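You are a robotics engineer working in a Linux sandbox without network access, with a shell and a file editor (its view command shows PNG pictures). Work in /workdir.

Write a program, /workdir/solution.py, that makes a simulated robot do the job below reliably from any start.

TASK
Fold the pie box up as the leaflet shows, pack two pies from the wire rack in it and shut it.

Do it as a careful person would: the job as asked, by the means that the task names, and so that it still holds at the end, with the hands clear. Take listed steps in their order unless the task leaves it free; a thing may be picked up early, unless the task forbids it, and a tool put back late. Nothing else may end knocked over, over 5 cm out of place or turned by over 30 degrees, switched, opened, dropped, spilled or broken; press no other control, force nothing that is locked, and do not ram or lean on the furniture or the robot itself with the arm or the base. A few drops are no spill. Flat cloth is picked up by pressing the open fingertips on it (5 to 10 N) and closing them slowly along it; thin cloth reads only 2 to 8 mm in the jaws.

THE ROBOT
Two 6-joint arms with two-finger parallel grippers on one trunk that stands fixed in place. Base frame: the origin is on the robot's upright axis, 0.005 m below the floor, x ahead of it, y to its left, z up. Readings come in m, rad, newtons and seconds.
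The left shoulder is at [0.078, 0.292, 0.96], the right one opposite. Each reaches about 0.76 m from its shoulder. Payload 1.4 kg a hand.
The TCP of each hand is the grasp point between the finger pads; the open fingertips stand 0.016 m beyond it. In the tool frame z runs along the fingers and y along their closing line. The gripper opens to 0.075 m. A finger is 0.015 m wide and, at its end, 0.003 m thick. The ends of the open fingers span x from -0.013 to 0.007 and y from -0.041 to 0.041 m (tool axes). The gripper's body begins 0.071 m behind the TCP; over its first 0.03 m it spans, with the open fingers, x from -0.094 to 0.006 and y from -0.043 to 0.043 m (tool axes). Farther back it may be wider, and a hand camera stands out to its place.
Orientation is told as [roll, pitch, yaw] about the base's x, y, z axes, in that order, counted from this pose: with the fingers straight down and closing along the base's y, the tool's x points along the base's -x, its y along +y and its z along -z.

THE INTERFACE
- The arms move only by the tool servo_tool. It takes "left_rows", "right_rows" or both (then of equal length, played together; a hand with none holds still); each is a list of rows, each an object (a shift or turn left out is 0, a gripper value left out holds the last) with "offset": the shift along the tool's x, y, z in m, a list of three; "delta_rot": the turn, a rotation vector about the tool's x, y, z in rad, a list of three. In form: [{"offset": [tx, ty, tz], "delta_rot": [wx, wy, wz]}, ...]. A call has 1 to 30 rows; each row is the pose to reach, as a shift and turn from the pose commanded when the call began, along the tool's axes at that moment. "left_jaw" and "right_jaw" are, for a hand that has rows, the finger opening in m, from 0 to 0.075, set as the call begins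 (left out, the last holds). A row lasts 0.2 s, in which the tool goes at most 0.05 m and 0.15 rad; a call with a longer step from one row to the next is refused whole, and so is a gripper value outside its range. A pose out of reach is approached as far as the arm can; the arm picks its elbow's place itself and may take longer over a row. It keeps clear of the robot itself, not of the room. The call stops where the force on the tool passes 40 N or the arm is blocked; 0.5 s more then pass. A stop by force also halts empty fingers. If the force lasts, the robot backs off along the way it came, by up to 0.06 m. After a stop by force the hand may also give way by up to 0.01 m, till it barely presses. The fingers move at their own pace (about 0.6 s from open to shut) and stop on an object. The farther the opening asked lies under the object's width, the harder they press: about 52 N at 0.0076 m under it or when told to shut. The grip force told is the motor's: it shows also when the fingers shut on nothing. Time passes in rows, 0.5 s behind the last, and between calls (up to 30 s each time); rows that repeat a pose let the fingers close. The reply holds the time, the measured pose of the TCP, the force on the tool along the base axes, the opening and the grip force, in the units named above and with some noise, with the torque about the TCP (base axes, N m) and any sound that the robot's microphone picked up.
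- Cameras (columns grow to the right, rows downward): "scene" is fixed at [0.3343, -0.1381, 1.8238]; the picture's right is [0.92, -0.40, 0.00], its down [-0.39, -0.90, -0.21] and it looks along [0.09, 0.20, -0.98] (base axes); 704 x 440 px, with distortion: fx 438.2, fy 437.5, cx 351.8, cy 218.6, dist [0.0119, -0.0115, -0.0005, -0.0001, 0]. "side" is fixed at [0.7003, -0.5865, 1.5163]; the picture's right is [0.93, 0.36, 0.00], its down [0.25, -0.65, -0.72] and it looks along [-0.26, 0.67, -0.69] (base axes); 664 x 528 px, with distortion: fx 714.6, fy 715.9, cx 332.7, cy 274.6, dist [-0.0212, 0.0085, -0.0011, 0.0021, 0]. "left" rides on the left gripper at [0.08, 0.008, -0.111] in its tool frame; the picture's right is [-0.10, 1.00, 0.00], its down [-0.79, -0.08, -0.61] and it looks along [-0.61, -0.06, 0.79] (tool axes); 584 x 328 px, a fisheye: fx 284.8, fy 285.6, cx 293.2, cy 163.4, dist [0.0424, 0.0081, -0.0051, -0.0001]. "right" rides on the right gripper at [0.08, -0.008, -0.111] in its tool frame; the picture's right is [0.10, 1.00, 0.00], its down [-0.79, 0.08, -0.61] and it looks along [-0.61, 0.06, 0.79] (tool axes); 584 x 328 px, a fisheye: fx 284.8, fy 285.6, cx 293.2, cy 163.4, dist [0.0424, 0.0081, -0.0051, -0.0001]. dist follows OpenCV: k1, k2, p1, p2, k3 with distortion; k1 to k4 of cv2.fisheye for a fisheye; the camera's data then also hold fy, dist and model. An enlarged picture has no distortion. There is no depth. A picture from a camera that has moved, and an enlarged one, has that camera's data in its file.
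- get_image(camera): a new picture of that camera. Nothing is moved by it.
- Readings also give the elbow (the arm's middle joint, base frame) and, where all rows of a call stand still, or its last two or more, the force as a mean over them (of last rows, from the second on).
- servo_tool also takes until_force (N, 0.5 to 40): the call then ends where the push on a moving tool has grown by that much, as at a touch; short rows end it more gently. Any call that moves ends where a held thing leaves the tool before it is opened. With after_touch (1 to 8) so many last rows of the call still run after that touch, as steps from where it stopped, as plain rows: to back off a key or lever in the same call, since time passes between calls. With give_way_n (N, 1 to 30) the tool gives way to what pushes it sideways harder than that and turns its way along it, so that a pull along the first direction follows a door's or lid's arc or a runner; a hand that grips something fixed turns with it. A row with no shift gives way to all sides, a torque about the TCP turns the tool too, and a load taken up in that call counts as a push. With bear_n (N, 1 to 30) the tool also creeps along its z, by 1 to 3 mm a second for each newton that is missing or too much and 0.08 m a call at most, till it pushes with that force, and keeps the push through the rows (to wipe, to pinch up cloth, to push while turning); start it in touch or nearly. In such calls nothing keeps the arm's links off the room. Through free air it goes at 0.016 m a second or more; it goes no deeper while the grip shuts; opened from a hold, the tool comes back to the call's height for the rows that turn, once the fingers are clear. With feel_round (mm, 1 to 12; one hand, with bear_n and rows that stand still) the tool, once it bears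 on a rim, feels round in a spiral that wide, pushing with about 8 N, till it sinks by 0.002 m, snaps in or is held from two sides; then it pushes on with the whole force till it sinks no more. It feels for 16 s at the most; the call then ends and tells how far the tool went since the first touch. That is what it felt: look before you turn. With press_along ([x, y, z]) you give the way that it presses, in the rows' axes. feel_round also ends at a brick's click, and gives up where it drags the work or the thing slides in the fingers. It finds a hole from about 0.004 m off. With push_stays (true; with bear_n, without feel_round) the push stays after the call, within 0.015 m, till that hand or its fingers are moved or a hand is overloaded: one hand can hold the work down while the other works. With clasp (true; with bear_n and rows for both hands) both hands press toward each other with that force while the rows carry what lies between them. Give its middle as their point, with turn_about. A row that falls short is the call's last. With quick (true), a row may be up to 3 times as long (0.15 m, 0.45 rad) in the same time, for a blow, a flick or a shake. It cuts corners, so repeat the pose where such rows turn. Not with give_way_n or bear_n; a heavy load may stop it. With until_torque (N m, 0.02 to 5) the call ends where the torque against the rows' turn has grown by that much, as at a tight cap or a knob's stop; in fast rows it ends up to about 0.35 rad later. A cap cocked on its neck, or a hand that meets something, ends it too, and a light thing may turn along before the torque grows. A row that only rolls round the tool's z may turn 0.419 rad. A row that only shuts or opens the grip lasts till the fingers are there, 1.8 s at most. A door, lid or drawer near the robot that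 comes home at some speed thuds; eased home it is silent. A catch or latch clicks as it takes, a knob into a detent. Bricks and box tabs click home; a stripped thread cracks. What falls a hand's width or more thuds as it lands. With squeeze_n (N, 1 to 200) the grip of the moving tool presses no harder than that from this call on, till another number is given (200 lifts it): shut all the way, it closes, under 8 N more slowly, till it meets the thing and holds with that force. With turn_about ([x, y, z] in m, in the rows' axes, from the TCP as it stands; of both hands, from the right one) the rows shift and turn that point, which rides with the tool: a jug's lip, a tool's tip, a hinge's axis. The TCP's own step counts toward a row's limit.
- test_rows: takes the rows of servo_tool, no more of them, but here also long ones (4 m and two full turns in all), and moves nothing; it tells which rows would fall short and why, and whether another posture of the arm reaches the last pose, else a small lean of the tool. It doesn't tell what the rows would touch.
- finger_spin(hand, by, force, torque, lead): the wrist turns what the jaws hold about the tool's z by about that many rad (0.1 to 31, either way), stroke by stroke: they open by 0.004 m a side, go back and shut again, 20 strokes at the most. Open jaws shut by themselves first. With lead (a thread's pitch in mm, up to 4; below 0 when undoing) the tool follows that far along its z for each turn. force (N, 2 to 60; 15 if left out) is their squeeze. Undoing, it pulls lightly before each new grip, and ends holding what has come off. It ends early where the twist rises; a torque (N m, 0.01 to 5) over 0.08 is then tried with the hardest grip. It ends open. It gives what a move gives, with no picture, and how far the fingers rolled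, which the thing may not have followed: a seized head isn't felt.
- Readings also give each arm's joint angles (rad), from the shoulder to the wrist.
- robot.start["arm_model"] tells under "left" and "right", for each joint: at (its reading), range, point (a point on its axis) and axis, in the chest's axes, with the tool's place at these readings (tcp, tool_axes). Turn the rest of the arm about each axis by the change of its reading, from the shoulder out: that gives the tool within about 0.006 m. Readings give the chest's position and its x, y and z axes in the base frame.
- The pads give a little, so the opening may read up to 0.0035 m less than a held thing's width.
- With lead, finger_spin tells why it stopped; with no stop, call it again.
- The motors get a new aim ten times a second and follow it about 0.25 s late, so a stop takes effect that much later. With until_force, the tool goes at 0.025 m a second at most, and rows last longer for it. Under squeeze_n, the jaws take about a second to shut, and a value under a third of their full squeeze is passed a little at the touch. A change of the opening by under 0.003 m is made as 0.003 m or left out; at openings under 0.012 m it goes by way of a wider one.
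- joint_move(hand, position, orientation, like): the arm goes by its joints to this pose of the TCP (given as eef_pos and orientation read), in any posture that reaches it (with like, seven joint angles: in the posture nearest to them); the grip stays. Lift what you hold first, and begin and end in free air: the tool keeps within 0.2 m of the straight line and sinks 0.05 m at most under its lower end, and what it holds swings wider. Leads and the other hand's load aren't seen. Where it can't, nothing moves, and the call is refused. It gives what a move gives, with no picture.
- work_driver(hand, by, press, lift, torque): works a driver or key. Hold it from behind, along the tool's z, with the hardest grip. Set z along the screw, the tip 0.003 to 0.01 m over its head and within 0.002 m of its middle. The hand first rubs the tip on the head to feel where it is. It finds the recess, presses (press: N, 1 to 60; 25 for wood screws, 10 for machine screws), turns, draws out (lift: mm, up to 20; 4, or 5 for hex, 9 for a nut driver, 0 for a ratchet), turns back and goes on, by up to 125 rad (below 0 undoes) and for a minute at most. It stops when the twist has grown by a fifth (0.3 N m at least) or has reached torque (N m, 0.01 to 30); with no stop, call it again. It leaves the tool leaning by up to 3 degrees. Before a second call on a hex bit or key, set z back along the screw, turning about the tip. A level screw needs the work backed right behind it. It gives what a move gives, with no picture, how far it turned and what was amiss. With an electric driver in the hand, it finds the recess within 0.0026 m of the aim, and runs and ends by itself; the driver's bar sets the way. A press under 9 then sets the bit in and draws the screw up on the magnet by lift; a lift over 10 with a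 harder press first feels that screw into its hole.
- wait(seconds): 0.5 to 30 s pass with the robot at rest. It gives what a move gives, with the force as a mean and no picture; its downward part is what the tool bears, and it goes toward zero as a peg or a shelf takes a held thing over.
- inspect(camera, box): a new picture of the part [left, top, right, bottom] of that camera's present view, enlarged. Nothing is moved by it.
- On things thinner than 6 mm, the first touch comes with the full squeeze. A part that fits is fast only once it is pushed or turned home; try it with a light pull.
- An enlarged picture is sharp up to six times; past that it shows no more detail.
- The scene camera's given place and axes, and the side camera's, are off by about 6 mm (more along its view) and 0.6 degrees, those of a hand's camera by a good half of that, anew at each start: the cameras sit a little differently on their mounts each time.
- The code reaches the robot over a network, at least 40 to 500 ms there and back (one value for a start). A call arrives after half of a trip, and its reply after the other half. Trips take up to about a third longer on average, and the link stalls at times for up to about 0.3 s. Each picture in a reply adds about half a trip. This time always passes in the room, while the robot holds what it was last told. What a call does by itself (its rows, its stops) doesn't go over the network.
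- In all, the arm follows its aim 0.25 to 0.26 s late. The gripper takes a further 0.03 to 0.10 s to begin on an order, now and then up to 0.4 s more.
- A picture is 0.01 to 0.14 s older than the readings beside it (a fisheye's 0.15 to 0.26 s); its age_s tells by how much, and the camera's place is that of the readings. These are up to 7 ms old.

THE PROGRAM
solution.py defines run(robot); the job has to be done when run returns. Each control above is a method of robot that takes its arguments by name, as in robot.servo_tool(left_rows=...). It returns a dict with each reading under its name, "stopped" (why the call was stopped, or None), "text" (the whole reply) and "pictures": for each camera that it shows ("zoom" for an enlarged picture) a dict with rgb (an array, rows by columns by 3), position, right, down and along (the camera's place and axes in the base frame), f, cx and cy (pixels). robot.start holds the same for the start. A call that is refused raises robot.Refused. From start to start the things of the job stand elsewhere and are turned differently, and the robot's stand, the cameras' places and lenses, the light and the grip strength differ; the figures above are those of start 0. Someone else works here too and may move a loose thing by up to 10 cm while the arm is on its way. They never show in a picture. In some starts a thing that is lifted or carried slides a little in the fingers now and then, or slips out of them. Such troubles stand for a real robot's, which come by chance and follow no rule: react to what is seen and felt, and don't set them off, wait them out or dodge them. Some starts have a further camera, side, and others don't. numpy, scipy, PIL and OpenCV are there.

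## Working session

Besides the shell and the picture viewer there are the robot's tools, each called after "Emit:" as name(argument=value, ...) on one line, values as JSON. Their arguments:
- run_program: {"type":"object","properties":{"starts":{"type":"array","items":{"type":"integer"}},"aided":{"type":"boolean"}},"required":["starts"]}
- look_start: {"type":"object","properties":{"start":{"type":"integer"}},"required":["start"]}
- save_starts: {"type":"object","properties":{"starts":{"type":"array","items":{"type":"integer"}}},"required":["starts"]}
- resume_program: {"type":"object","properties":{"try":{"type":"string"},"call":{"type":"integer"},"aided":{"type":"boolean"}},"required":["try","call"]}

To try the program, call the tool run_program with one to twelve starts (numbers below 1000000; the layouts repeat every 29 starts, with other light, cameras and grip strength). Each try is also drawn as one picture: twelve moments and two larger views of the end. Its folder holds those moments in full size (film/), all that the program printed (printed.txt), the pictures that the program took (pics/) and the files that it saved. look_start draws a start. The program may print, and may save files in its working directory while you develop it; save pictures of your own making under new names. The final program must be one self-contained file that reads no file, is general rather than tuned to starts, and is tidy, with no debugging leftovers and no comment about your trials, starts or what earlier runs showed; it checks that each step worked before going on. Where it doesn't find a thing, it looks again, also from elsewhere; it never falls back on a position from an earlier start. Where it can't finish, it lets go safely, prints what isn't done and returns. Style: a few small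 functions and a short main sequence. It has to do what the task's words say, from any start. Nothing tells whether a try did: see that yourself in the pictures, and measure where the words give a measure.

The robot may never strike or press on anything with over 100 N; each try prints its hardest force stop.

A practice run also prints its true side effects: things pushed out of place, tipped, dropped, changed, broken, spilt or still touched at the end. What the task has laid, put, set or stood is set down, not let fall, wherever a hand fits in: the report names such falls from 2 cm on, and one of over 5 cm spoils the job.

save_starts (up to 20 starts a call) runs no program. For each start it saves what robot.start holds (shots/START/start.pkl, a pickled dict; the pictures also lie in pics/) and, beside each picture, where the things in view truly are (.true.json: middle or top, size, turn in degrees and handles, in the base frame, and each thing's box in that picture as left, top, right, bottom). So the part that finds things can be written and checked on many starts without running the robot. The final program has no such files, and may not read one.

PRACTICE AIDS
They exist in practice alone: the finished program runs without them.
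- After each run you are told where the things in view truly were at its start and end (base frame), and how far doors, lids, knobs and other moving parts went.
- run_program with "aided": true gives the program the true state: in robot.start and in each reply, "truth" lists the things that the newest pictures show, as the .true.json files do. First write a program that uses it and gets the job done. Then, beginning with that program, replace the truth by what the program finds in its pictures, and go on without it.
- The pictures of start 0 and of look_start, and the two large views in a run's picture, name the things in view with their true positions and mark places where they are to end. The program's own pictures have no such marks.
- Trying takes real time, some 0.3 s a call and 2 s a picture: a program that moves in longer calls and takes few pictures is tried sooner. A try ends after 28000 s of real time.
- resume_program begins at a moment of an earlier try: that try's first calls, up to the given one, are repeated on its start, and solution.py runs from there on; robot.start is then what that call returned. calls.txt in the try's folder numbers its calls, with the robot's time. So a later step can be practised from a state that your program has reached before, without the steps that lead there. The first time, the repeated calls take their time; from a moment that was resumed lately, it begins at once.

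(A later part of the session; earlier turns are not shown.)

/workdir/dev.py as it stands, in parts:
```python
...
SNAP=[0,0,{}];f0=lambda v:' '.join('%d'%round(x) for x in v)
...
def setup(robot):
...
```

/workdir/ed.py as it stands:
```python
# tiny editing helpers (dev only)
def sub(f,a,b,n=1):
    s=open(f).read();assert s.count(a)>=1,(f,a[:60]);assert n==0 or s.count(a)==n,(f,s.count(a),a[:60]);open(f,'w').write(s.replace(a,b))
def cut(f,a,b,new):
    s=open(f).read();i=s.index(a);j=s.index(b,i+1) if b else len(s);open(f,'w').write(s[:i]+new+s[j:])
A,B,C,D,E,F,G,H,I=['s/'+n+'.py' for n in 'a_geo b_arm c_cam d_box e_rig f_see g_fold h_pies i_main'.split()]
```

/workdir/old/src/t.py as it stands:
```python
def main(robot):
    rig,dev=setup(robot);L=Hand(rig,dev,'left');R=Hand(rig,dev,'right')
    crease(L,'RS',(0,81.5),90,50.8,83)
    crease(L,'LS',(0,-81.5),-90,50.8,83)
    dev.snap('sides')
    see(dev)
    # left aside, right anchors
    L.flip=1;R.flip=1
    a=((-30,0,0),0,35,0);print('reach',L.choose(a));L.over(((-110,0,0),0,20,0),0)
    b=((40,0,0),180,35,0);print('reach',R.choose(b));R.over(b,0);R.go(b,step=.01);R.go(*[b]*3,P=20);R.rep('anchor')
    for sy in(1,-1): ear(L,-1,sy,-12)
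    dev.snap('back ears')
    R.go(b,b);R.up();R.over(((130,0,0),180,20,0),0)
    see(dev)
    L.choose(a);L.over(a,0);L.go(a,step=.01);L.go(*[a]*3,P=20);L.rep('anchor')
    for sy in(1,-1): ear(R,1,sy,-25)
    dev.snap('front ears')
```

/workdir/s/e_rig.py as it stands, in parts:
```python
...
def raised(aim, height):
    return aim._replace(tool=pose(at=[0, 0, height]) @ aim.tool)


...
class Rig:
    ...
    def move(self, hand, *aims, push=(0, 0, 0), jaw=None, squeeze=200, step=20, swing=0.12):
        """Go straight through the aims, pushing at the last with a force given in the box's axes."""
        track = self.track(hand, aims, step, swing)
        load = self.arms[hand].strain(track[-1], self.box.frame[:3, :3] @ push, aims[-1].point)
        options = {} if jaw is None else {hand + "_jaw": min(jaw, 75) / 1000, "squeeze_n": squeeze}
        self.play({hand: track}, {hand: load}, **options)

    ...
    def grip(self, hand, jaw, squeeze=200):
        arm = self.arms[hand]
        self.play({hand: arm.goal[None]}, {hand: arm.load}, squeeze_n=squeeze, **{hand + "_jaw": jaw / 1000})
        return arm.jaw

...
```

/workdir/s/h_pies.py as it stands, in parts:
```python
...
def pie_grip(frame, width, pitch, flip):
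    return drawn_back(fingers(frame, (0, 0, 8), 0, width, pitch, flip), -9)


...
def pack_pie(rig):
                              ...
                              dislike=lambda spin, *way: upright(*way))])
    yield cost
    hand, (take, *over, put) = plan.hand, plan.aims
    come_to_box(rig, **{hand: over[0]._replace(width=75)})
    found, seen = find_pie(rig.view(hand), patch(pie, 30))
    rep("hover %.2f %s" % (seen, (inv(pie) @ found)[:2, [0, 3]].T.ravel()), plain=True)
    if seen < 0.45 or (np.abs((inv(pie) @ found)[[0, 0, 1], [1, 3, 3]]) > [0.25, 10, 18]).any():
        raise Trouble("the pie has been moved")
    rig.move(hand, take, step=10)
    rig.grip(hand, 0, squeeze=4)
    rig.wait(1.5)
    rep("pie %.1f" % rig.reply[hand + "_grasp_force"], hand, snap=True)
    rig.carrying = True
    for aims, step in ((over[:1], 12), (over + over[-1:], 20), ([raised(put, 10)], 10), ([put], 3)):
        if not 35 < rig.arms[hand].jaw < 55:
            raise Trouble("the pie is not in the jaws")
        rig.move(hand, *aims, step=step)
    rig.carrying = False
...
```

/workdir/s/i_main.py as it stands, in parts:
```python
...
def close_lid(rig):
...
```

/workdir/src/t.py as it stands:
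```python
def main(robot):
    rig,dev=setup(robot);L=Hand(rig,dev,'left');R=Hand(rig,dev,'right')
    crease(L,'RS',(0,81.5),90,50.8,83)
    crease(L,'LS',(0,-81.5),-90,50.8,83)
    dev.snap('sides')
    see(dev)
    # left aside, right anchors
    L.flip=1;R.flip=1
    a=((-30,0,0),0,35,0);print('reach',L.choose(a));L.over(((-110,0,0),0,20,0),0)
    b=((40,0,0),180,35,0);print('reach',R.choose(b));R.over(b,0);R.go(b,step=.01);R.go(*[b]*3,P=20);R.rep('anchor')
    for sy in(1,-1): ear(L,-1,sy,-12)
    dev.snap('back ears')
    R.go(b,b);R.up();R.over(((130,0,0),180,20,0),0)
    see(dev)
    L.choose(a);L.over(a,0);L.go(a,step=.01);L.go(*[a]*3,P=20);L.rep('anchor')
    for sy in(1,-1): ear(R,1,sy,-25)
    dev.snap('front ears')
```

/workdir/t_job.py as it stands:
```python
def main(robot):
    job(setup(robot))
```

```bash
cd /workdir && cat s/e_rig.py dev.py build.py lg.sh
```

```text
# ---------------------------------------------------------------- moving

Aim = namedtuple("Aim", "tool point width")     # pose of a hand, its point that touches, its opening
Plan = namedtuple("Plan", "cost hand way aims centres radii")
TIP = 14.5
TOO_TIGHT = 12      # cost of a plan in which an arm would brush against something
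TRUNK = solid(pose(), [(-100, -420, 0), (175, 420, 915)])
COLUMN = solid(pose(), [(-100, -90, 0), (90, 90, 915)])
BEAM = grid([-30, 45, 120], range(-390, 400, 60), [880])       # middles of balls that fill the top of the trunk
TABLE_HEIGHT = 735      # of a common table: the search for the blank begins there


def fingers(frame, at, roll, width, pitch, flip, tip=0):
    """A hand that points down a frame's z and closes along its x, then rolls about y and leans toward its camera.

    The finger on the low side of x (tip -1), that on the high side (1) or their middle (0) ends at the given point.
    """
    point = np.array([np.clip(pitch, -5.5, 6.5) * abs(tip), tip * flip * width / 2, TIP])
    return Aim(frame @ pose(ry(-roll) @ rz(-90 * flip) @ DOWN @ ry(-pitch), at) @ pose(at=-point), point, width)


def raised(aim, height):
    return aim._replace(tool=pose(at=[0, 0, height]) @ aim.tool)


def drawn_back(aim, way):
    return aim._replace(tool=aim.tool @ pose(at=[0, 0, -way]))


class Rig:
    """The robot with its two arms, and what it knows of the table."""

    def __init__(self, robot):
        self.robot = robot
        self.arms = {hand: Arm(hand, robot.start) for hand in HANDS}
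        self.mounts = {name: pose() for name in robot.start["pictures"] if name not in HANDS}      # errors of the fixed cameras
        self.box = Box(pose(at=[0, 0, TABLE_HEIGHT]))
        self.seen = self.box        # as last seen; self.box is as expected now
        self.brink = self.leaflet = self.rack = self.rack_home = pose(at=[2000, 0, 0])     # out of the way until they are found
        self.pies, self.packed = [], []     # the loose ones, and those in the box in its own frame
        self.loose = tuple(PANELS)[1:]      # the panels that the tabs don't hold yet
        self.clicks = 0
        self.carrying = False
        self.adrift = False
        self.read(robot.start)

    def read(self, reply):
        self.reply = reply
        self.clicks += reply["text"].count("click")
        for hand, arm in self.arms.items():
            joints = np.array(reply[hand + "_joint angles"])[JOINTS]
            arm.slack = np.clip(arm.slack + (joints - arm.joints) / 0.004, -1, 1)
            arm.joints, arm.jaw = joints, reply[hand + "_grip_width"] * 1000
        note(self, reply)
        return reply

    def view(self, camera, around=None):
        """A new picture; a fixed camera's can be enlarged round some points."""
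        balls = [arm.balls(arm.joints, arm.jaw) for arm in self.arms.values()] + [(BEAM, [70] * len(BEAM))]
        if around is None or camera in HANDS:
            picture = self.robot.get_image(camera=camera)["pictures"][camera]
        else:
            whole = self.robot.start["pictures"][camera]
            spots = pixels(whole, place(inv(self.mounts[camera] @ camera_pose(whole)), around))
            size = np.array(whole["rgb"].shape[1::-1])
            corner = np.clip(spots.min(0), 0, size - 40)
            part = np.r_[corner, np.clip(spots.max(0), corner + 40, size)].astype(int).tolist()
            picture = self.robot.inspect(camera=camera, box=part)["pictures"]["zoom"]
        arm = self.arms.get(camera)
        where = arm.camera(arm.joints, arm.slack, arm.error) if arm else self.mounts[camera] @ camera_pose(picture)
        return View(picture, where, *map(np.concatenate, zip(*balls)))

    def obstacles(self, but=()):
        things = {"leaflet": solid(self.leaflet @ pose(ry(15)), [(0, -215, 0), (200, 215, 300)]),
                  "rack": solid(self.rack, [(-96, -62, -20), (96, 62, 3)])}
        things.update((index, solid(pie, [(-25, -47, -7), (25, 47, 16)])) for index, pie in enumerate(self.pies))
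        return [block for name, block in things.items() if name not in but]

    def send(self, orders, options):
        """One call to the robot, with joint angles for both arms in each row."""
        for (hand, arm), part in zip(self.arms.items(), orders.swapaxes(0, 1)):
            if hand + "_rows" in options or (part != arm.order).any():
                options[hand + "_rows"] = [
                    {"offset": (step[:3, 3] / 1000).tolist(), "delta_rot": rotvec(step[:3, :3]).tolist()}
                    for step in inv(arm.chain(arm.order)[0]) @ arm.chain(part)[0]]
                arm.order = part[-1]
        return self.read(self.robot.servo_tool(**options))

    def play(self, tracks, loads={}, **options):
        """Run joint tracks together, in at least a row for each entry, while the loads change evenly."""
        count = max(map(len, tracks.values()))
        for count in range(count, 400):
            leads = {hand: self.arms[hand].orders(track, loads.get(hand, 0), count) for hand, track in tracks.items()}
            if all(self.arms[hand].fits_rows(leads[hand]) for hand in tracks):
                break
        for hand, track in tracks.items():
            self.arms[hand].goal, self.arms[hand].load, options[hand + "_rows"] = track[-1], loads.get(hand, np.zeros(6)), []
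        orders = np.stack([leads.get(hand, [arm.order] * count) for hand, arm in self.arms.items()], 1)
        while len(orders):
            reply = self.send(orders[:30], options)
            if not reply["stopped"] and "out of reach" not in reply["text"]:
                orders = orders[30:]
                continue
            for arm in self.arms.values():
                arm.order, self.adrift = arm.joints, True
            slip = re.search(r"row (\d+).*left the tool", reply["stopped"] or "")
            if not slip or self.carrying:
                for arm in self.arms.values():
                    arm.goal, arm.load = arm.joints, np.zeros(6)
                raise Trouble(reply["stopped"] or "a move fell short")
            orders = orders[int(slip[1]) - 1:]       # card has only sprung off a finger: go on from there
            orders = np.concatenate([np.linspace([arm.joints for arm in self.arms.values()], orders[0], 6)[1:-1], orders])

    def track(self, hand, aims, step, swing):
        arm = self.arms[hand]
        track = arm.solve(through([arm.true(arm.goal)] + [aim.tool for aim in aims], step, swing)[1:])
        if arm.leeway(track).min() < 0:
            raise Trouble("out of reach")
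        return track

    def move(self, hand, *aims, push=(0, 0, 0), jaw=None, squeeze=200, step=20, swing=0.12):
        """Go straight through the aims, pushing at the last with a force given in the box's axes."""
        track = self.track(hand, aims, step, swing)
        load = self.arms[hand].strain(track[-1], self.box.frame[:3, :3] @ push, aims[-1].point)
        options = {} if jaw is None else {hand + "_jaw": min(jaw, 75) / 1000, "squeeze_n": squeeze}
        self.play({hand: track}, {hand: load}, **options)

    def force(self, most, **paths):
        """Go through aims against springy card: the motors are led by as much as the card bends the arms, up to a force."""
        for aims in zip(*paths.values()):
            aims = {self.arms[hand]: aim for hand, aim in zip(paths, aims)}
            for _ in range(3):
                jaws = {arm.hand + "_jaw": aim.width / 1000 for arm, aim in aims.items() if abs(aim.width - arm.jaw) > 3}
                self.play({arm.hand: self.track(arm.hand, [aim], 8, 0.07) for arm, aim in aims.items()},
                          {arm.hand: arm.burden(aim.point, most) for arm, aim in aims.items()}, squeeze_n=200, **jaws)
                miss = max(norm((arm.now() - aim.tool)[:3, 3]) for arm, aim in aims.items())
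                if miss < 7:
                    break
            rep("force", *paths, snap=True)
            if miss > 24:
                raise Trouble("the card did not give way as it should")
        return miss

    def grip(self, hand, jaw, squeeze=200):
        arm = self.arms[hand]
        self.play({hand: arm.goal[None]}, {hand: arm.load}, squeeze_n=squeeze, **{hand + "_jaw": jaw / 1000})
        return arm.jaw

    def take(self, hand):
        if not 1 < self.grip(hand, 0) < 8:
            raise Trouble("the jaws did not get hold of the card")

    def wait(self, seconds):
        self.read(self.robot.wait(seconds=seconds))

    def press(self, hand, aim, push, beside=None):
        """Set the fingertip down gently, then bear on it."""
        self.move(hand, beside or raised(aim, 10))
        self.move(hand, aim, step=3, jaw=aim.width and aim.width + 3)
        self.move(hand, aim, aim, aim, push=push)

    def let_go(self):
        """After trouble: take the push off both hands and open them where they are, wide if they span springy card."""
        self.carrying = False
        for hand, arm in self.arms.items():
            with suppress(Trouble):
                self.play({hand: np.array([arm.joints] * 6)}, squeeze_n=200, **{hand + "_jaw": 0.075 if arm.jaw > 6 else 0.02})

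    def regain(self):
        """A stop leaves it unsure what the motors were last told; a move by the joints settles that."""
        for hand, arm in self.arms.items():
            tool = arm.chain(arm.order)[0]
            with suppress(self.robot.Refused):
                self.read(self.robot.joint_move(
                    hand=hand, position=(tool[:3, 3] / 1000).tolist(), like=np.insert(arm.order, 2, 0).tolist(),
                    orientation=Rotation.from_matrix(tool[:3, :3] @ DOWN).as_euler("xyz").tolist()))
        self.adrift = False

    def aloft(self, hand, joints):
        """The way straight up until the hand is over everything; it leans where its wrist can bend no more."""
        arm = self.arms[hand]
        tool, (centres, radii) = arm.true(joints), arm.balls(joints, 75)
        top = max(self.box.frame[2, 3] + 50, *(self.box.corners(name)[:, 2].max() for name in PANELS))
        rise = max(top + 45 - (centres[:, 2] - radii).min(), 1)
        tools = through([tool, pose(at=[0, 0, rise]) @ tool], 20, 1)
        for _ in range(5):
            track = arm.solve(tools)
            excess = np.maximum(track[:, 3:4] - max(joints[3], arm.limits[1, 3] - 0.08), 0)
            tools[:, :3, :3] = turn(-0.7 * excess * arm.chain(track)[2][:, 3]) @ tools[:, :3, :3]
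        return track[:max(1, np.argmin(np.r_[arm.leeway(track), 0] > 0.03))]

    def travel(self, goals, **jaws):
        """Take the hands up, across and down to these joint angles."""
        ups = {hand: self.aloft(hand, self.arms[hand].goal) for hand in goals}
        downs = {hand: self.aloft(hand, goals[hand])[::-1] for hand in goals}
        self.play(ups)
        if self.adrift:
            self.regain()
        count = max(int(np.abs(ups[hand][-1] - downs[hand][0]).sum() / 0.18) + 2 for hand in goals)
        self.play({hand: np.vstack([np.linspace(ups[hand][-1], downs[hand][0], count), downs[hand]]) for hand in goals},
                  **{hand + "_jaw": jaw / 1000 for hand, jaw in jaws.items()}, **{"squeeze_n": 200} if jaws else {})

    def approach(self, **aims):
        """Bring the hands to these aims, and a hand without one out of the way."""
        self.travel({hand: arm.solve(aims[hand].tool) if hand in aims else arm.rest for hand, arm in self.arms.items()},
                    **{hand: aim.width for hand, aim in aims.items()})

    def plans(self, hand, aims_of, *choices, touching=(), boxes=(), down=0, dislike=lambda *way: 0):
        """The ways to do a move that the arm can reach, also while it is led to press down; the roomiest first."""
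        arm, ways = self.arms[hand], list(product(*choices))
        aims = [aims_of(*way) for way in ways]
        tools, points, widths = (np.array(part) for part in zip(*(zip(*each) for each in aims)))
        joints = arm.solve(tools)
        led = joints + arm.strain(joints, [0, 0, -down], points[0, 0])
        (centres, radii), (ordered, _) = arm.balls(joints, widths), arm.balls(led, widths)
        table = solid(self.box.frame, [(-2000, -2000, -500), (2000, 2000, 0)])
        card = [(np.array([inward for inward, _ in each]), each[0][1]) for each in zip(*(box.solids(touching) for box in boxes or [self.box]))]
        jumps = np.abs(np.diff(joints, axis=1, append=joints[:, -1:])).max(-1) > 2
        room = np.array([np.minimum(arm.leeway(joints) - jumps, arm.leeway(led) + 0.02) * 150 - 5,
                         np.minimum(clearance(centres, radii, [TRUNK]), clearance(ordered, radii, [TRUNK])),
                         clearance(centres, radii, card) * 2,
                         clearance(centres, radii, [table, *self.obstacles(touching)])]).min(-1)
        cost = np.exp(-room / 8).sum(0) + [dislike(*way) for way in ways]
        return [Plan(cost[i], hand, ways[i], aims[i], np.r_[centres[i], ordered[i, :1]], radii)
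                for i in np.argsort(cost) if room[:2, i].min() > 0 and cost[i] < TOO_TIGHT]


def best(*options):
    """The cheapest plan, or pair of plans that keep clear of each other; an option lists the plans for one hand or for both."""
    def crowding(one, other=None):
        if other is None:
            return 0
        gaps = cdist(one.centres.reshape(-1, 3), other.centres.reshape(-1, 3))
        gap = (gaps - np.resize(one.radii, len(gaps))[:, None] - np.resize(other.radii, gaps.shape[1])).min()
        return np.exp((12 - gap) / 8) + np.exp((20 - gap) / 25)
    least, chosen = TOO_TIGHT, None
    for first, *rest in options:
        for plans in product(first[:8], *rest):
            cost = sum(plan.cost for plan in plans)
            if cost < least and cost + crowding(*plans) < least:
                least, chosen = cost + crowding(*plans), plans
    if not chosen:
        raise Trouble("out of reach")
    rep("plan %.2f %s" % (least, [(p.hand[0], round(float(p.cost), 2), p.way) for p in chosen]), plain=True)
    return least, *chosen
import pickle,time,re,traceback,base64,zlib
np.set_printoptions(precision=1,suppress=True,linewidth=200)
_LOG=[];_print=print
def print(*a):
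    _LOG.append(' '.join(map(str,a)));open('log.txt','w').write('\n'.join(_LOG)+'\n')
SH={'left side':'LS','right side':'RS','left front ear':'LF','right front ear':'RF','left back ear':'LB','right back ear':'RB','front wall':'FW','wall top':'WT','inner wall':'IW','back wall':'BW','lid':'LID','flap':'FL','left wing':'LW','right wing':'RW'}
TN={'flap':' lid flap','left wing':' left lid wing','right wing':' right lid wing','base':''}
CEN={'base':(0,0),'back wall':(-94.7,0),'front wall':(94.8,0),'lid':(-184.2,0),'left side':(0,-107.2),'right side':(0,107.2)}
class D: ang={};told={};B=None;G=None;ims=[];rig=None;pies=[];tilt=0;calls=0;shots=[];ck={};plan='';T={};troubles=0;rack=None;snaps=[]
def upd(r):
    T={t['name']:t for t in r.get('truth',[])};nm=lambda k:'pie box'+TN.get(k,' '+k)
    D.pies=[t for t in r.get('truth',[]) if t['name']=='pie'] or D.pies;D.rack=T.get('wire rack',D.rack)
    D.ang.update({k:T[nm(k)]['now'] for k in SH if nm(k) in T})
    D.T={**D.T,**T} if 'time' not in r else T;T=D.T
    if 'pie box' in T:
        b=T['pie box'];D.tilt=b['tilt'];m=Box(pose(),D.ang);n=[k for k in CEN if nm(k) in T]
        a=np.array([complex(*place(m.panel(k),[*CEN[k],0])[:2]) for k in n]);c=np.array([complex(*T[nm(k)]['centre'][:2]) for k in n])*1000
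        y0=heading(D.B[:3,0]) if D.B is not None else 0;q=np.exp(1j*np.radians((b['yaw']-y0)%180-90+y0))
        q=np.sum((c-c.mean())*np.conj(a-a.mean()))+q*2000*(D.B is not None);q/=abs(q)+1e-9;o=c.mean()-q*a.mean()
        D.B=pose(rz(np.degrees(np.angle(q))),[o.real,o.imag,(b['centre'][2]+sum(b['foot_top_z']))/3*1000])
class Proxy:
    def __init__(s,robot,start): s.r=robot;s.start=start;s.Refused=robot.Refused
    def __getattr__(s,n):
        def f(**k):
            r=getattr(s.r,n)(**k);D.calls+=1;upd(r)
            ex=[l for l in r['text'].split('\n') if re.search('click|sound|heard|thud|stopped|reach',l)]
            if ex: print('NOTE c%d'%D.calls,[e[:170] for e in ex])
            return r
        return f
def note(*a): pass
SNAP=[0,0,{}];f0=lambda v:' '.join('%d'%round(x) for x in v)
def rep(label='',*hs,plain=False,**k):
    o=label;rig=D.rig
    if o.startswith('plan'): D.plan=re.sub(r'np\.\w+|[\'()]','',o);return
    if o.startswith('=='): rig.wait(.5);o+=' ck%d'%D.calls;checkpoint(rig)
    if o=='look':
        b=k['box'];o+=' %.2f'%k['seen']
        if D.G is not None:
            d=inv(D.G@D.B)@b.frame;o+=' err(%s)'%' '.join([f0([*d[:2,3],heading(d[:3,0])])]+['%s%.0f>%.0f'%(SH[n],v,b.angles[n]) for n,v in D.ang.items() if abs(v-b.angles[n])>4])
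        else: o+=' '+' '.join('%s%.0f'%(SH[n],b.angles[n]) for n in SH if abs(b.angles[n]-rig.seen.angles[n])>3)
    if o.startswith('check'):
        a,b,c=map(float,o.split()[1:]);o=D.plan+(' '+o)*(b-a>.04 or a<.35);D.plan=''
    if not plain:
        o+=' c%d'%D.calls
        if D.G is not None:
            d=inv(rig.box.frame)@D.G@D.B;ch={k:v for k,v in D.ang.items() if abs(v-D.told.get(k,0))>1.9};D.told.update(ch)
            o+=' [%s] %.0f/%.0f |'%(f0(d[:3,3]),heading(d[:3,0]),D.tilt)+' '.join('%s%.0f'%(SH[k],v) for k,v in ch.items())
        for h in hs: a=rig.arms[h];R=rig.box.frame[:3,:3].T;o+=' |e[%s] w%.0f P[%s]'%(f0(R@(place(a.now(),[0,0,16])-place(a.true(a.goal),[0,0,16]))),a.jaw,f0(R@np.linalg.lstsq(a.strain(a.joints,np.eye(3)[:,None],[0,0,14]).T,a.load+a.goal-a.joints,rcond=None)[0]))
    print(o)
    if k.get('trouble'):
        snap(label[:30]);D.troubles+=1
        if D.troubles>5: raise RuntimeError('enough')
    if k.get('snap') and SNAP[0]:
        SNAP[1]+=1
        if SNAP[1]%SNAP[0]==0: snap(label,**SNAP[2])
def snap(label='',cam='side',p=(-20,0,40),half=150):
    rig=copy(D.rig);rig.mounts={**rig.mounts,'side':pose()};cam=cam if cam in rig.robot.start['pictures'] else 'scene';im=rig.view(cam,None if cam in HANDS else place(rig.box.frame,p)+grid([-half,half],[0],[0]).tolist()+0 if 0 else place(rig.box.frame,p)+half*np.r_[np.eye(3),-np.eye(3)]).picture['rgb']
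    im=cv2.resize(im[...,::-1],None,fx=400/im.shape[1],fy=400/im.shape[1],interpolation=cv2.INTER_AREA);im=cv2.copyMakeBorder(im,0,400,0,0,0)[:316].copy()
    cv2.putText(im,label+' c%d'%D.calls,(3,13),0,0.4,(0,255,255),1);D.ims.append(im)
    L=D.ims+[0*im]*(-len(D.ims)%4 if len(D.ims)>4 else 0);cv2.imwrite('snaps.jpg',np.vstack([np.hstack(L[i:i+4]) for i in range(0,len(L),4)]))
def pack(v): return {**v.picture,'rgb':cv2.imencode('.jpg',v.picture['rgb'],[1,97,7,0x111111])[1]},v.camera
def checkpoint(rig):
    st={k:v for k,v in rig.robot.start.items() if k not in('pictures','truth')}
    st['pictures']={c:{**p,'rgb':p['rgb'].shape} for c,p in rig.robot.start['pictures'].items()}
    D.ck[round(rig.reply['time'],1)]=pickle.dumps(dict(start=st,arms={h:vars(a) for h,a in rig.arms.items()},box=vars(rig.box),seen=vars(rig.seen),D={k:getattr(D,k) for k in('ang','B','G','calls')},
        rig={k:v for k,v in vars(rig).items() if k not in('robot','arms','box','reply','seen')}))
_views,_look=box_views,look_at_box
def box_views(rig):
    V=_views(rig)
    if D.G is not None:
        T=D.G@D.B;T[2,3]=rig.box.frame[2,3]
        D.shots.append(dict(views=[pack(v) for v in V],balls=[a.balls(a.joints,a.jaw) for a in rig.arms.values()],guess=vars(rig.box).copy(),true=(T,dict(D.ang)),tilt=D.tilt,call=D.calls))
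    return V
def setup(robot):
    t=robot.start.get('time',0)
    if t==0:
        upd(robot.start);rig=D.rig=Rig(Proxy(robot,robot.start))
        if int(robot.start['left_eef_pos'][1]*1e4)%2: rig.mounts.pop('side',None);print('no side')
        survey(rig)
        if D.B is not None: D.G=rig.box.frame@inv(D.B)
        look_at_box(rig);return rig
    CK=pickle.loads(zlib.decompress(base64.b64decode(STATES)));q=np.array(robot.start['left_joint angles'])[JOINTS]
    c=min((pickle.loads(c) for tt,c in CK if abs(tt-t)<3),key=lambda c:norm(c['arms']['left']['joints']-q))
    for p in c['start']['pictures'].values(): p['rgb']=np.zeros(p['rgb'],np.uint8)
    rig=D.rig=Rig(Proxy(robot,c['start']));vars(rig).update(c['rig']);vars(rig.box).update(c['box']);rig.seen=Box(c['seen']['frame'],c['seen']['angles'])
    for h,a in rig.arms.items(): vars(a).update(c['arms'][h])
    for k,v in c['D'].items(): setattr(D,k,v)
    rig.read(robot.start);rep('resume');return rig
def run(robot):
    try: main(robot)
    except Exception as e: print('EXC',repr(e),[(f.name,f.lineno) for f in traceback.extract_tb(e.__traceback__)])
    pickle.dump(D.ck,open('ck.pkl','wb'));pickle.dump(D.shots,open('shots.pkl','wb'))
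    with suppress(Exception): print('END',[(f0(place(inv(D.B),np.array(p['centre'])*1000)),p['tilt']) for p in D.pies],' '.join('%s%.0f'%(SH[k],v) for k,v in D.ang.items()));D.rig.approach();snap('end',half=130)
# usage: build.py [run_startN:call ...]  -> embeds those checkpoints
import sys,glob,pickle,zlib,base64
src=''.join(open(f).read() for f in sorted(glob.glob('s/[a-y]_*.py'))+['dev.py','t.py'])
CK=[]
for a in sys.argv[1:]:
    r,s,c=a.split(':');K=pickle.load(open(f'runs/{r}_start{s}/ck.pkl','rb'));m=[(t,k) for t,k in K.items() if pickle.loads(k)['D']['calls']==int(c)];assert m,a;CK+=m
    print(a,m[0][0],[l[:60] for l in open(f'runs/{r}_start{s}/calls.txt') if l.split()[0].strip(':.')==c])
src+=f"\nSTATES={base64.b64encode(zlib.compress(pickle.dumps(CK)))!r}\n"
open('solution.py','w').write(src);compile(src,'s','exec')
# usage: lg.sh RUN START [from-regex]
f=runs/$1_start$2/log.txt
awk -v p="${3:-.}" '$0~p{f=1} f' $f | grep -v '^force\|^over\|^way.*None' | sed 's/ \[0 0 0\] -\?0\/0 |/ |/; s/-0\//0\//; s/| |/|/; s/the commanded pose is now the measured.*//; s/\.0,/,/g' | cut -c1-${W:-150} | awk '/^==/{printf "\n%s ",$0;next}{printf "%s; ",$0}'; echo
```

```bash
cd /workdir && cat runs/070_start34/log.txt | tail -40 | cut -c1-220; cat runs/070_start34/printed.txt | tail -20 | cut -c1-220
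```

```text
pie 1.00
T d14 s4.0 p-10 (-2 2 t0 w42.5 f3.6) (-2 2 t1 w42.5 f4.2) SLIP
rack 0.63
pie 1.00
pie 1.00
T d14 s5.0 p-10 (-3 5 t0 w40.5 f6.9) (-2 5 t1 w40.5 f5.6) SLIP
rack 0.64
pie 1.00
pie 1.00
T d14 s4.0 p-10 (-1 2 t0 w42.5 f3.5) (-1 2 t1 w42.5 f3.8) SLIP
rack 0.63
pie 1.00
pie 1.00
T d14 s5.0 p-10 (-2 3 t0 w42.5 f13.6) (-3 3 t1 w40.1 f6.9) SLIP
rack 0.65
pie 1.00
pie 1.00
T d14 s4.0 p-10 (-2 3 t0 w42.2 f4.0) (-3 2 t1 w42.2 f3.7) SLIP
rack 0.64
pie 1.00
pie 1.00
T d14 s5.0 p-10 (-2 4 t0 w43.2 f3.3) (-3 4 t1 w40.1 f6.8) SLIP
rack 0.60
pie 1.00
pie 0.99
T d14 s4.0 p20 (3 3 t0 w42.5 f4.3) (3 2 t1 w42.2 f3.6) (2 4 t0 w42.2 f3.8)
T d14 s5.0 p20 (4 3 t0 w40.8 f7.7) (4 3 t1 w40.5 f5.9) (4 4 t1 w40.5 f5.7)
rack 0.60
pie 1.00
pie 0.99
== return_rack () ck449
way -1.5 None
plan 0.48 [r, 0.48, right, array[-45. ,  25. ,   2.5], 72, 18, 30]
dragged c458 [-1 0 0] 0/0 | |e[2 -1 0] w75 P[4 1 -10]
look 0.74 err(1 0 0) c466 [-1 0 0] 0/0 |
rack 0.51
pie 1.00
pie 0.98
RACK 634 -103 7
END [('409 -31 26', 0), ('437 60 26', 0)] LS0 RS0 LF0 LB0 RB0 FW0 WT-0 BW0 LID-0 FL0 LW0 RW0 RF0 IW-0
```

```bash
cd /workdir && cp t_job.py t.py && python3 - <<'E'
from ed import *
sub(H,"0, width, pitch, flip), -9)","0, width, pitch, flip), -13.5)")
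sub(H,"""    rig.move(hand, take, step=10)
    rig.grip(hand, 0, squeeze=4)""","""    rig.move(hand, raised(take, 10), step=10)
    rig.move(hand, take, step=3)
    rig.grip(hand, 0, squeeze=4)""")
E
cat s/f_see.py trk.py
```

```text
# ---------------------------------------------------------------- seeing

Marks = namedtuple("Marks", "index spots normals")      # edge points, where they show, and the way across the edge there
# What tells a thing from its surroundings: mixes of the logarithms of red, green and blue, and of thin grey lines.
PALE = [(0, 0, 1, 0), (-1, 0, 1, 0)]
BRIGHT = PALE[:1]
WOODEN = [(0, 0.5, 0, 0), (0, 1, -1, 0)]
BAKED = [(0.35, 0.45, -0.42, 0)]
WIRY, STEEL = [(0, 0, 0, 1.5)], [(-1, 0, 1, 0)]
PIE, RACK = (50, 94), (189, 122)


def adjust(misfit, spread):
    """The values, of about this spread, that make the misfits least; gross misfits count little."""
    def costs(values):
        errors = misfit(values * spread)
        return np.r_[errors / (1 + errors ** 2) ** 0.35, values]
    return least_squares(costs, np.zeros(len(spread)), ftol=1e-4, max_nfev=30).x * spread


class View:
    """A picture and where it was taken from; the balls that fill the robot are blotted out."""

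    def __init__(self, picture, camera, centres, radii):
        self.picture, self.camera = picture, camera
        shade = np.log(cv2.GaussianBlur(picture["rgb"].astype(np.float32), (0, 0), 0.7) + 8)
        brush = np.ones([int(picture["f"] / 220) * 2 + 1] * 2)
        self.shade = np.dstack([shade, cv2.dilate(cv2.morphologyEx(shade[..., 2] - shade[..., 0], cv2.MORPH_TOPHAT, brush), brush)])
        for centre, radius in zip(place(inv(camera), centres), radii):
            if centre[2] > 0.3 * norm(centre) and norm(centre) > 1.5 * radius:
                cv2.circle(self.shade, np.int32(pixels(picture, centre)), int(picture["f"] * radius / norm(centre)), (np.nan,) * 4, -1)

    def eye(self):
        return self.camera[:3, 3]

    def spots(self, points):
        return pixels(self.picture, place(inv(self.camera), points))

    def across(self, edges):
        """Where edge points show, and the step of a millimetre out of their faces, in pixels."""
        spots = self.spots(edges[..., 0, :])
        along = unit(self.spots(edges[..., 0, :] + edges[..., 1, :]) - spots)
        scale = self.picture["f"] / norm(edges[..., 0, :] - self.eye(), axis=-1, keepdims=True)
        return spots, along[..., ::-1] * [-1, 1] * scale

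    def contrast(self, edges, tints, reach):
        """For each of a batch of outlines, the share of it where both tints are stronger inside than outside."""
        spots, out = self.across(edges)
        step = (sample(self.shade, spots - reach * out) - sample(self.shade, spots + reach * out)) @ np.transpose(tints)
        return np.nan_to_num(np.clip(step.min(-1) / 0.2, 0, 1), nan=0.15).mean(-1)

    def support(self, edges):
        """For each edge point, how much the picture speaks for or against an edge of pale card there."""
        spots, out = self.across(edges)
        step = (sample(self.shade, spots - 2.2 * unit(out)) - sample(self.shade, spots + 2.2 * unit(out))) @ np.transpose(PALE)
        return np.nan_to_num(np.clip((step / [0.3, 0.18]).max(-1), 0, 1) - 0.2)

    def marks(self, box, reach):
        """The sharpest drop in blue within so many pixels of each edge point that shows."""
        edges = box.edges()
        index = np.flatnonzero(box.shown(self.eye()))
        spots, out = self.across(edges[index])
        normals, ways = unit(out), np.arange(-reach - 1.5, reach + 1.6, 0.25)
        blue = sample(self.shade, spots[:, None] + normals[:, None] * ways[:, None])[..., 2]
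        drop = np.nan_to_num(np.exp(blue[:, :-8]) - np.exp(blue[:, 8:])) / np.exp(blue.max(1, keepdims=True))
        peak = drop.argmax(1)
        good = (drop.max(1) > 0.07) & (peak > 0) & (peak < drop.shape[1] - 1)
        return Marks(index[good], (spots + normals * ways[peak + 4, None])[good], normals[good])

    def misfit(self, marks, edges, camera):
        """By how many pixels the edge points would miss their marks from there."""
        return ((pixels(self.picture, place(inv(camera), edges[marks.index, 0])) - marks.spots) * marks.normals).sum(-1)

    def align(self, box, swing):
        """Correct the camera's place, which may be turned by so many degrees, by how it shows the flat blank."""
        edges = box.edges()
        turns = pose(turn(np.radians(grid(*[np.linspace(-swing, swing, count) for count in (27, 27, 5)]))))
        self.camera = self.camera @ turns[self.contrast(moved(self.camera @ inv(self.camera @ turns) @ box.frame, box.outline()[::3]), PALE, 6).argmax()]
        for reach in (12, 7, 4, 2):
            marks = self.marks(box, reach)
            self.camera = self.camera @ nudge(adjust(lambda twist: self.misfit(marks, edges, self.camera @ nudge(twist)) * 3 / reach,
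                                                     np.repeat([10, 0.03], 3)))


def search(views, edges, tints, batches, reach, rise=0):
    """The frame, among batches of them and then round the best, in which an outline shows best, and how well."""
    def scores(frames):
        return np.mean([view.contrast(moved(frames, edges), tints, reach) for view in views], 0)
    frames = np.array([batch[scores(batch).argmax()] for batch in batches])
    for step in (reach / 2, reach / 4, reach / 6):
        frame, reach = frames[scores(frames).argmax()], max(2 * step, 1.5)
        steps = grid(*[range(-3, 4)] * 3, range(-rise, rise + 1)) * step
        frames = pose(turn(steps[:, :1] * [0, 0, 1 / norm(edges[:, 0], axis=1).max()]) @ frame[:3, :3], frame[:3, 3] + steps[:, 1:])
    return frames[scores(frames).argmax()], scores(frames).max()


def oblong(length, width):
    return np.multiply([(-1, -1), (1, -1), (1, 1), (-1, 1)], (length / 2, width / 2))


def straight(length):
    """An edge along y, with its thing on the high side of x."""
    return np.array([((0, y, 0), (0, -1, 0)) for y in np.linspace(-length / 2, length / 2, 50)])


def find_brink(views, box):
    """The table's edge between the robot and the box."""
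    return search(views, straight(1300), WOODEN, (pose(rz(angle), box[:3, 3]) @ pose(at=grid(range(-450, -60, 8), [0], [0]))
                                                  for angle in range(-70, 71)), 30)


def find_leaflet(views, box, brink):
    """The lower edge of the leaflet that stands behind the box."""
    places = place(pose(brink[:3, :3], box[:3, 3]), grid(range(150, 420, 6), range(-300, 301, 15), [0]))
    return search(views, rim(np.add(oblong(120, 410), (60, 0)), 10)[np.r_[:12, 53:106]], PALE, (pose(rz(angle) @ brink[:3, :3], places) for angle in range(-30, 31, 2)), 9)


def patch(frame, shift, step=5):
    return place(frame, grid(*[np.arange(-shift, shift + 1, step)] * 2, [0]))


def nearby(frame, shift, step, angles):
    return (pose(rz(angle) @ frame[:3, :3], patch(frame, shift, step)) for angle in angles)


def find_rack(view, frame, shift):
    """The rack's patch of wires, then its bright frame."""
    frame, _ = search([view], rim(oblong(*RACK) * 1.05, 14), WIRY, nearby(frame, shift, 9, range(-90, 90, 7)), 9)
    wires = np.concatenate([rim(oblong(*RACK), 9), rim(oblong(*RACK) * [0.965, 0.945], 9) * [[1], [-1]]])
    return search([view], wires, STEEL, nearby(frame, 36, 3, np.arange(-15, 16, 2.5)), 1.8)


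def find_pie(view, places):
    edges = rim(oblong(*PIE), 10)
    frame, seen = search([view], edges, BAKED, (pose(rz(angle), places) for angle in range(0, 180, 8)), 7)
    return frame, (seen + 2 * view.contrast(moved(frame[None], edges), BAKED, 6)[0]) / 3


def viewpoint(target, rot, distance, slant=19):
    """A hand whose camera has the target in sight, at that slant from the fingers' direction."""
    return Aim(pose(rot @ DOWN, target) @ pose(at=[distance * sin(slant) - 80, 0, 111 - distance * cos(slant)]), np.zeros(3), 0)


def tour(rig, hand, count=16):
    """Pictures of the blank from many postures of an arm, with its joint angles and gear play at each."""
    arm = rig.arms[hand]

    def aims(spin, tilt, roll, x, distance):
        target = place(rig.box.frame, [x, 0, 0])
        return [viewpoint(target, rz(heading(target - arm.foot)) @ ry(-tilt) @ rx(roll) @ rz(spin), distance)]
    ways = [plan.way for plan in rig.plans(hand, aims, range(-100, 101, 25), (-15, 0, 15, 30, 45), range(-40, 41, 20),
                                           (-140, -60, 20), (250, 310)) if plan.cost < 0.2]
    shots = []
    for way in sorted(map(tuple, np.random.default_rng(0).permutation(ways)[:count])):
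        rig.approach(**{hand: aims(*way)[0]})
        rig.wait(0.5)
        shots.append((rig.view(hand), arm.joints, arm.slack))
    return tuple(map(np.array, zip(*shots)))


def calibrate(rig, tours):
    """Find the arms' errors and the blank's place from what the hand cameras saw; gives the share of the edges that fit."""
    box, arms = rig.box, rig.arms.values()
    edges = box.edges()

    def cameras(values):
        frame = box.frame @ pose(rz(values[-1]), values[-4:-1])
        for arm, error, (_, joints, slack) in zip(arms, ERROR_MEAN + values[:-4].reshape(2, -1), tours):
            yield from box.frame @ inv(frame) @ arm.camera(joints, slack, error)

    def misfit(values):
        return np.concatenate([view.misfit(mark, edges, camera) for view, mark, camera in zip(views, marks, cameras(values))])
    views = [view for seen, *_ in tours for view in seen]
    for view in views:
        view.align(box, 9)
    for noise in (8, 2):
        marks = [view.marks(box, 3) for view in views]
        values = adjust(lambda values: misfit(values) / noise, np.r_[ERROR_SPREAD, ERROR_SPREAD, 12, 12, 15, 0.6])
        for view, camera in zip(views, cameras(values)):
            view.camera = camera
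    for arm, error in zip(arms, values[:-4].reshape(2, -1)):
        arm.error = ERROR_MEAN + error
    rig.box = Box(box.frame @ pose(rz(values[-1]), values[-4:-1]))
    return np.mean(np.abs(misfit(values)) < 1.5)


def around(frame, length, width, middle=0):
    return place(frame, grid([middle - length / 2, middle + length / 2], [-width / 2, width / 2], [0, 40]))


def lookout(rig, hand, target):
    """Joint angles at which a hand looks at the target from its own side, where it hides little from the scene camera."""
    arm, side = rig.arms[hand], 1 if hand == "left" else -1

    def aims(roll, spin, distance):
        return [viewpoint(target + [0, 130 * side, 0], rz(spin) @ rx(-side * roll), distance, 28)]
    plans = rig.plans(hand, aims, (35, 25, 10, -10), (0, 20, -20, 45, -45), (400, 340),
                      dislike=lambda roll, spin, distance: (abs(spin) - roll - distance / 10) / 100)
    return arm.solve(plans[0].aims[0].tool) if plans else arm.rest


def glances(rig, frames, shifts):
    """Views of the table round some places from each camera in turn, and then of a wider part of it."""
    for shift, camera in product(shifts, [*rig.mounts, *HANDS[::-1]]):
        points = np.concatenate([around(frame, 2 * shift + 140, 2 * shift + 140) for frame in frames])
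        rig.travel({hand: lookout(rig, hand, points.mean(0)) if hand == camera else arm.rest for hand, arm in rig.arms.items()})
        rig.wait(0.5)
        yield rig.view(camera, points), shift


def spot_box(rig, views=(), rise=0):
    """Search the whole table for the box: in these views together, then from each camera alone."""
    middle, outline = pose(at=[480, 50, rig.box.frame[2, 3]]), Box(pose(), rig.box.angles).outline()[::4]
    found = []
    for views in chain([views] * bool(views), ([view] for view, _ in glances(rig, [middle], [400]))):
        found.append(search(views, outline, BRIGHT if standing_sides(rig.box) else PALE, nearby(middle, 348, 12, range(0, 360, 4)), 9, rise))
        rep("spot %.2f" % found[-1][1], plain=True)
        if found[-1][1] > 0.36:
            break
    return Box(max(found, key=lambda one: one[1])[0], rig.box.angles)


def look_at_rack(rig):
    for view, shift in glances(rig, [rig.rack], (162, 450)):
        frame, seen = find_rack(view, rig.rack, shift)
        rep("rack %.2f" % seen, plain=True)
        if seen > 0.42:
            rig.rack = frame
            return
    raise Trouble("the rack is not in sight")


def next_pie(rig, view, found):
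    """Another pie, or None. Off the rack and the box, it takes a better likeness."""
    usual = np.r_[place(rig.rack, grid(range(-85, 86, 5), range(-50, 51, 5), [10])), patch(rig.box.frame, 55) + [0, 0, 8]]
    for places, least in ((usual, 0.56), (patch(rig.rack, 330) - [0, 0, 4], 0.82)):
        for pie in found:
            places = places[norm(places - pie[:3, 3], axis=1) > 48]
        pie, seen = find_pie(view, places)
        rep("pie %.2f" % seen, plain=True)
        if seen > least:
            return pie


def look_at_pies(rig):
    look_at_rack(rig)
    found = []
    for view, _ in glances(rig, [rig.rack, rig.box.frame], (60, 300)):
        while (pie := next_pie(rig, view, found)) is not None:
            found.append(pie)
            if len(found) == 2:
                rig.pies = [pie for pie in found if not rig.box.holds(pie)]
                rig.packed = [inv(rig.box.frame) @ pie for pie in found if rig.box.holds(pie)]
                return
    raise Trouble("a pie is not in sight")


def survey(rig):
    """Find the things on the table, and measure the errors of arms and cameras against the flat blank."""
    for _ in range(3):
        rig.approach()
        views = [rig.view(camera) for camera in rig.mounts]
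        rig.box = spot_box(rig, views, rise=5)
        frame = rig.box.frame
        rig.brink, _ = find_brink(views, frame)
        rig.leaflet, _ = find_leaflet(views, frame, rig.brink)
        fit = calibrate(rig, [tour(rig, hand) for hand in HANDS])
        rig.approach()
        views = [rig.view(camera, around(frame, 540, 340, -58)) for camera in rig.mounts]
        rep("calibrated %.2f %s" % (fit, (find_box(views, Box(frame))[0] - frame)[:3, 3]), plain=True)
        if fit > 0.8 and norm((find_box(views, Box(frame))[0] - frame)[:3, 3]) < 10:
            break
    else:
        raise Trouble("the hand cameras do not agree on the blank")
    for camera, view in zip(rig.mounts, views):
        view.align(rig.box, 2)
        rig.mounts[camera] = view.camera @ inv(camera_pose(view.picture))
    rig.seen, rig.rack = rig.box, rig.brink @ pose(at=[250, -280, rig.box.frame[2, 3] - frame[2, 3] + 10])
    look_at_pies(rig)
    rig.rack_home = rig.rack


def box_views(rig):
    rig.travel({hand: lookout(rig, hand, place(rig.box.frame, [-35, 0, 20])) for hand in HANDS}, left=0, right=0)
    rig.wait(0.5)
    return [rig.view(camera, surroundings(rig.box, 40)) for camera in ("scene", *HANDS)]


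def surroundings(box, margin):
    return np.concatenate([box.edges()[::10, 0] + step for step in grid([-margin, margin], [-margin, margin], [0])])


def find_box(views, box, shift=120):
    """The place near its last one where a box of this shape shows best, and how well."""
    frames = nearby(box.frame, shift, 5, range(-shift // 4, shift // 4 + 1, 3))
    return search(views, box.outline(views[0].eye())[::3], BRIGHT, frames, 5)


def find_angles(views, box, names, step, last):
    """The angles of some creases that the pictures support best, by edges of their own; in doubt, the expected ones."""
    expected = [box.angles[name] for name in names]
    angles = grid(*[np.arange(angle % step - last // 4 // step * step, last, step) for angle in expected])
    boxes = box.folded(dict(zip(names, angles.T)))
    edges = boxes.edges()
    moving = norm((edges[0] - edges[-1])[:, 0], axis=-1) > 8
    votes = -(2 + moving.sum() / 40) * np.log1p(norm(angles - expected, axis=1) / 8)
    for view in views:
        others = KDTree(view.spots(edges[0, box.shown(view.eye()) & ~moving, 0]))
        own = others.query(view.spots(edges[:, moving, 0]))[0] > 4
        votes += (view.support(edges[:, moving]) * boxes.shown(view.eye(), moving) * own).sum(1)
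    return box.folded(dict(zip(names, angles[votes.argmax()])))


def refine(views, box, loose, reach):
    """Fit the box's place, its loose creases and the hand cameras' bearings to the edges within so many pixels."""
    def changed(values):
        return (Box(box.frame @ pose(rz(values[2]), [*values[:2], 0]), box.angles).folded(
            {name: box.angles[name] + change for name, change in zip(loose, values[12:])}),
            [view.camera @ pose(turn(twist)) for view, twist in zip(views, values[3:12].reshape(3, 3))])

    def misfit(values):
        trial, cameras = changed(values)
        edges = trial.edges()
        return np.concatenate([view.misfit(mark, edges, camera) for view, mark, camera in zip(views, marks, cameras)]) * 2 / reach
    marks = [view.marks(box, reach) for view in views]
    box, cameras = changed(adjust(misfit, np.r_[2, 2, 1, [0.0003] * 3, [0.002] * 6, [1.5] * len(loose)]))
    for view, camera in zip(views, cameras):
        view.camera = camera
    return box


def find_folds(views, guesses, loose):
    """The box as the pictures show it, and how well the first of them supports that."""
    (frame, _), box = max(((find_box(views[:1], guess), guess) for guess in guesses), key=lambda found: found[0][1])
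    box = Box(frame, box.angles)
    if loose == LID:
        box = find_angles(views, box, LID[:2], 3, 96)
    for name in loose:
        box = find_angles(views, box, [name], 1.5, 150)
    for reach in (4, 2.5):
        box = refine(views, box, loose, reach)
    return box, views[0].support(box.edges()[None, box.shown(views[0].eye())]).mean()


def look_at_box(rig):
    """Find the box again after a step, whether that worked or not."""
    for _ in range(4):
        before = rig.box.frame
        box, seen = find_folds(box_views(rig), [rig.box, Box(before, rig.seen.angles)], rig.loose)
        rep("look", box=box, seen=seen)
        rig.box = box if seen > 0.22 else spot_box(rig)
        if seen > 0.22 and norm((box.frame - before)[:3, 3]) < 30:
            rig.seen = box
            return
    raise Trouble("the box can't be made out")


def come_to_box(rig, **aims):
    """Bring the hands to these aims and make sure that the box still lies where it was seen."""
    rig.approach(**aims)
    views = [rig.view(camera, surroundings(rig.box, 90)) for camera in ("scene", list(aims)[-1])]
    (frame, seen), (_, here) = find_box(views, rig.box), find_box(views, rig.box, 0)
    rep("check %.2f %.2f %.0f" % (here, seen, norm((frame - rig.box.frame)[:3, 3])), plain=True)
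    if seen > here + 0.12:
        raise Trouble("the box has been moved")


from S import *
def test(r,idx=None):
    last=None;E=[];Q=[]
    for i,s in enumerate(shots(r)):
        if s['tilt']>5: break
        T,A=s['true'];g=Box(**s['guess']);prev=last;last=Box(T,A)
        if idx is not None and i not in idx: continue
        V=shot_views(s);V=[V[0]]+V[-2:]
        locked=A['wall top']>85 and A['inner wall']>80 and A['front wall']>85
        if locked: g=g.folded(dict.fromkeys(FRONT+SIDES+EARS,90))
        b,q=find_folds(V,[g]+([Box(g.frame,prev.angles)] if prev else []),LID if locked else list(PANELS)[1:])
        d=diff(T,b.frame)[[0,1,3]];E.append(d);Q.append(q)
        bad=' '.join('%s%.0f>%.0f'%(SH[k],A[k],b.angles[k]) for k in A if abs(A[k]-b.angles[k])>(2 if k in SIDES else 4))
        if bad or abs(d).max()>2: print(r,i,np.round(d,1),'%.2f'%q,bad,flush=True)
    print(r,len(E),'mean',np.mean(E,0),'max',np.abs(E).max(0),'q %.2f'%min(Q),flush=True)
    return V,b
if __name__=='__main__':
    for r in sys.argv[1:]: test(r)
```

```bash
cd /workdir && cat > t_job.py <<'E'
def main(robot):
    rig=setup(robot)
    for stage in (raise_sides, fold_ears, close_front, raise_lid, pack_pies): stage(rig)
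    SNAP[0]=5;close_lid(rig)
E
cp t_job.py t.py && python3 build.py && (timeout 900 python3 trk.py 068:12 068:31 > x.out 2>&1 &)
```

```text
(no output)
```

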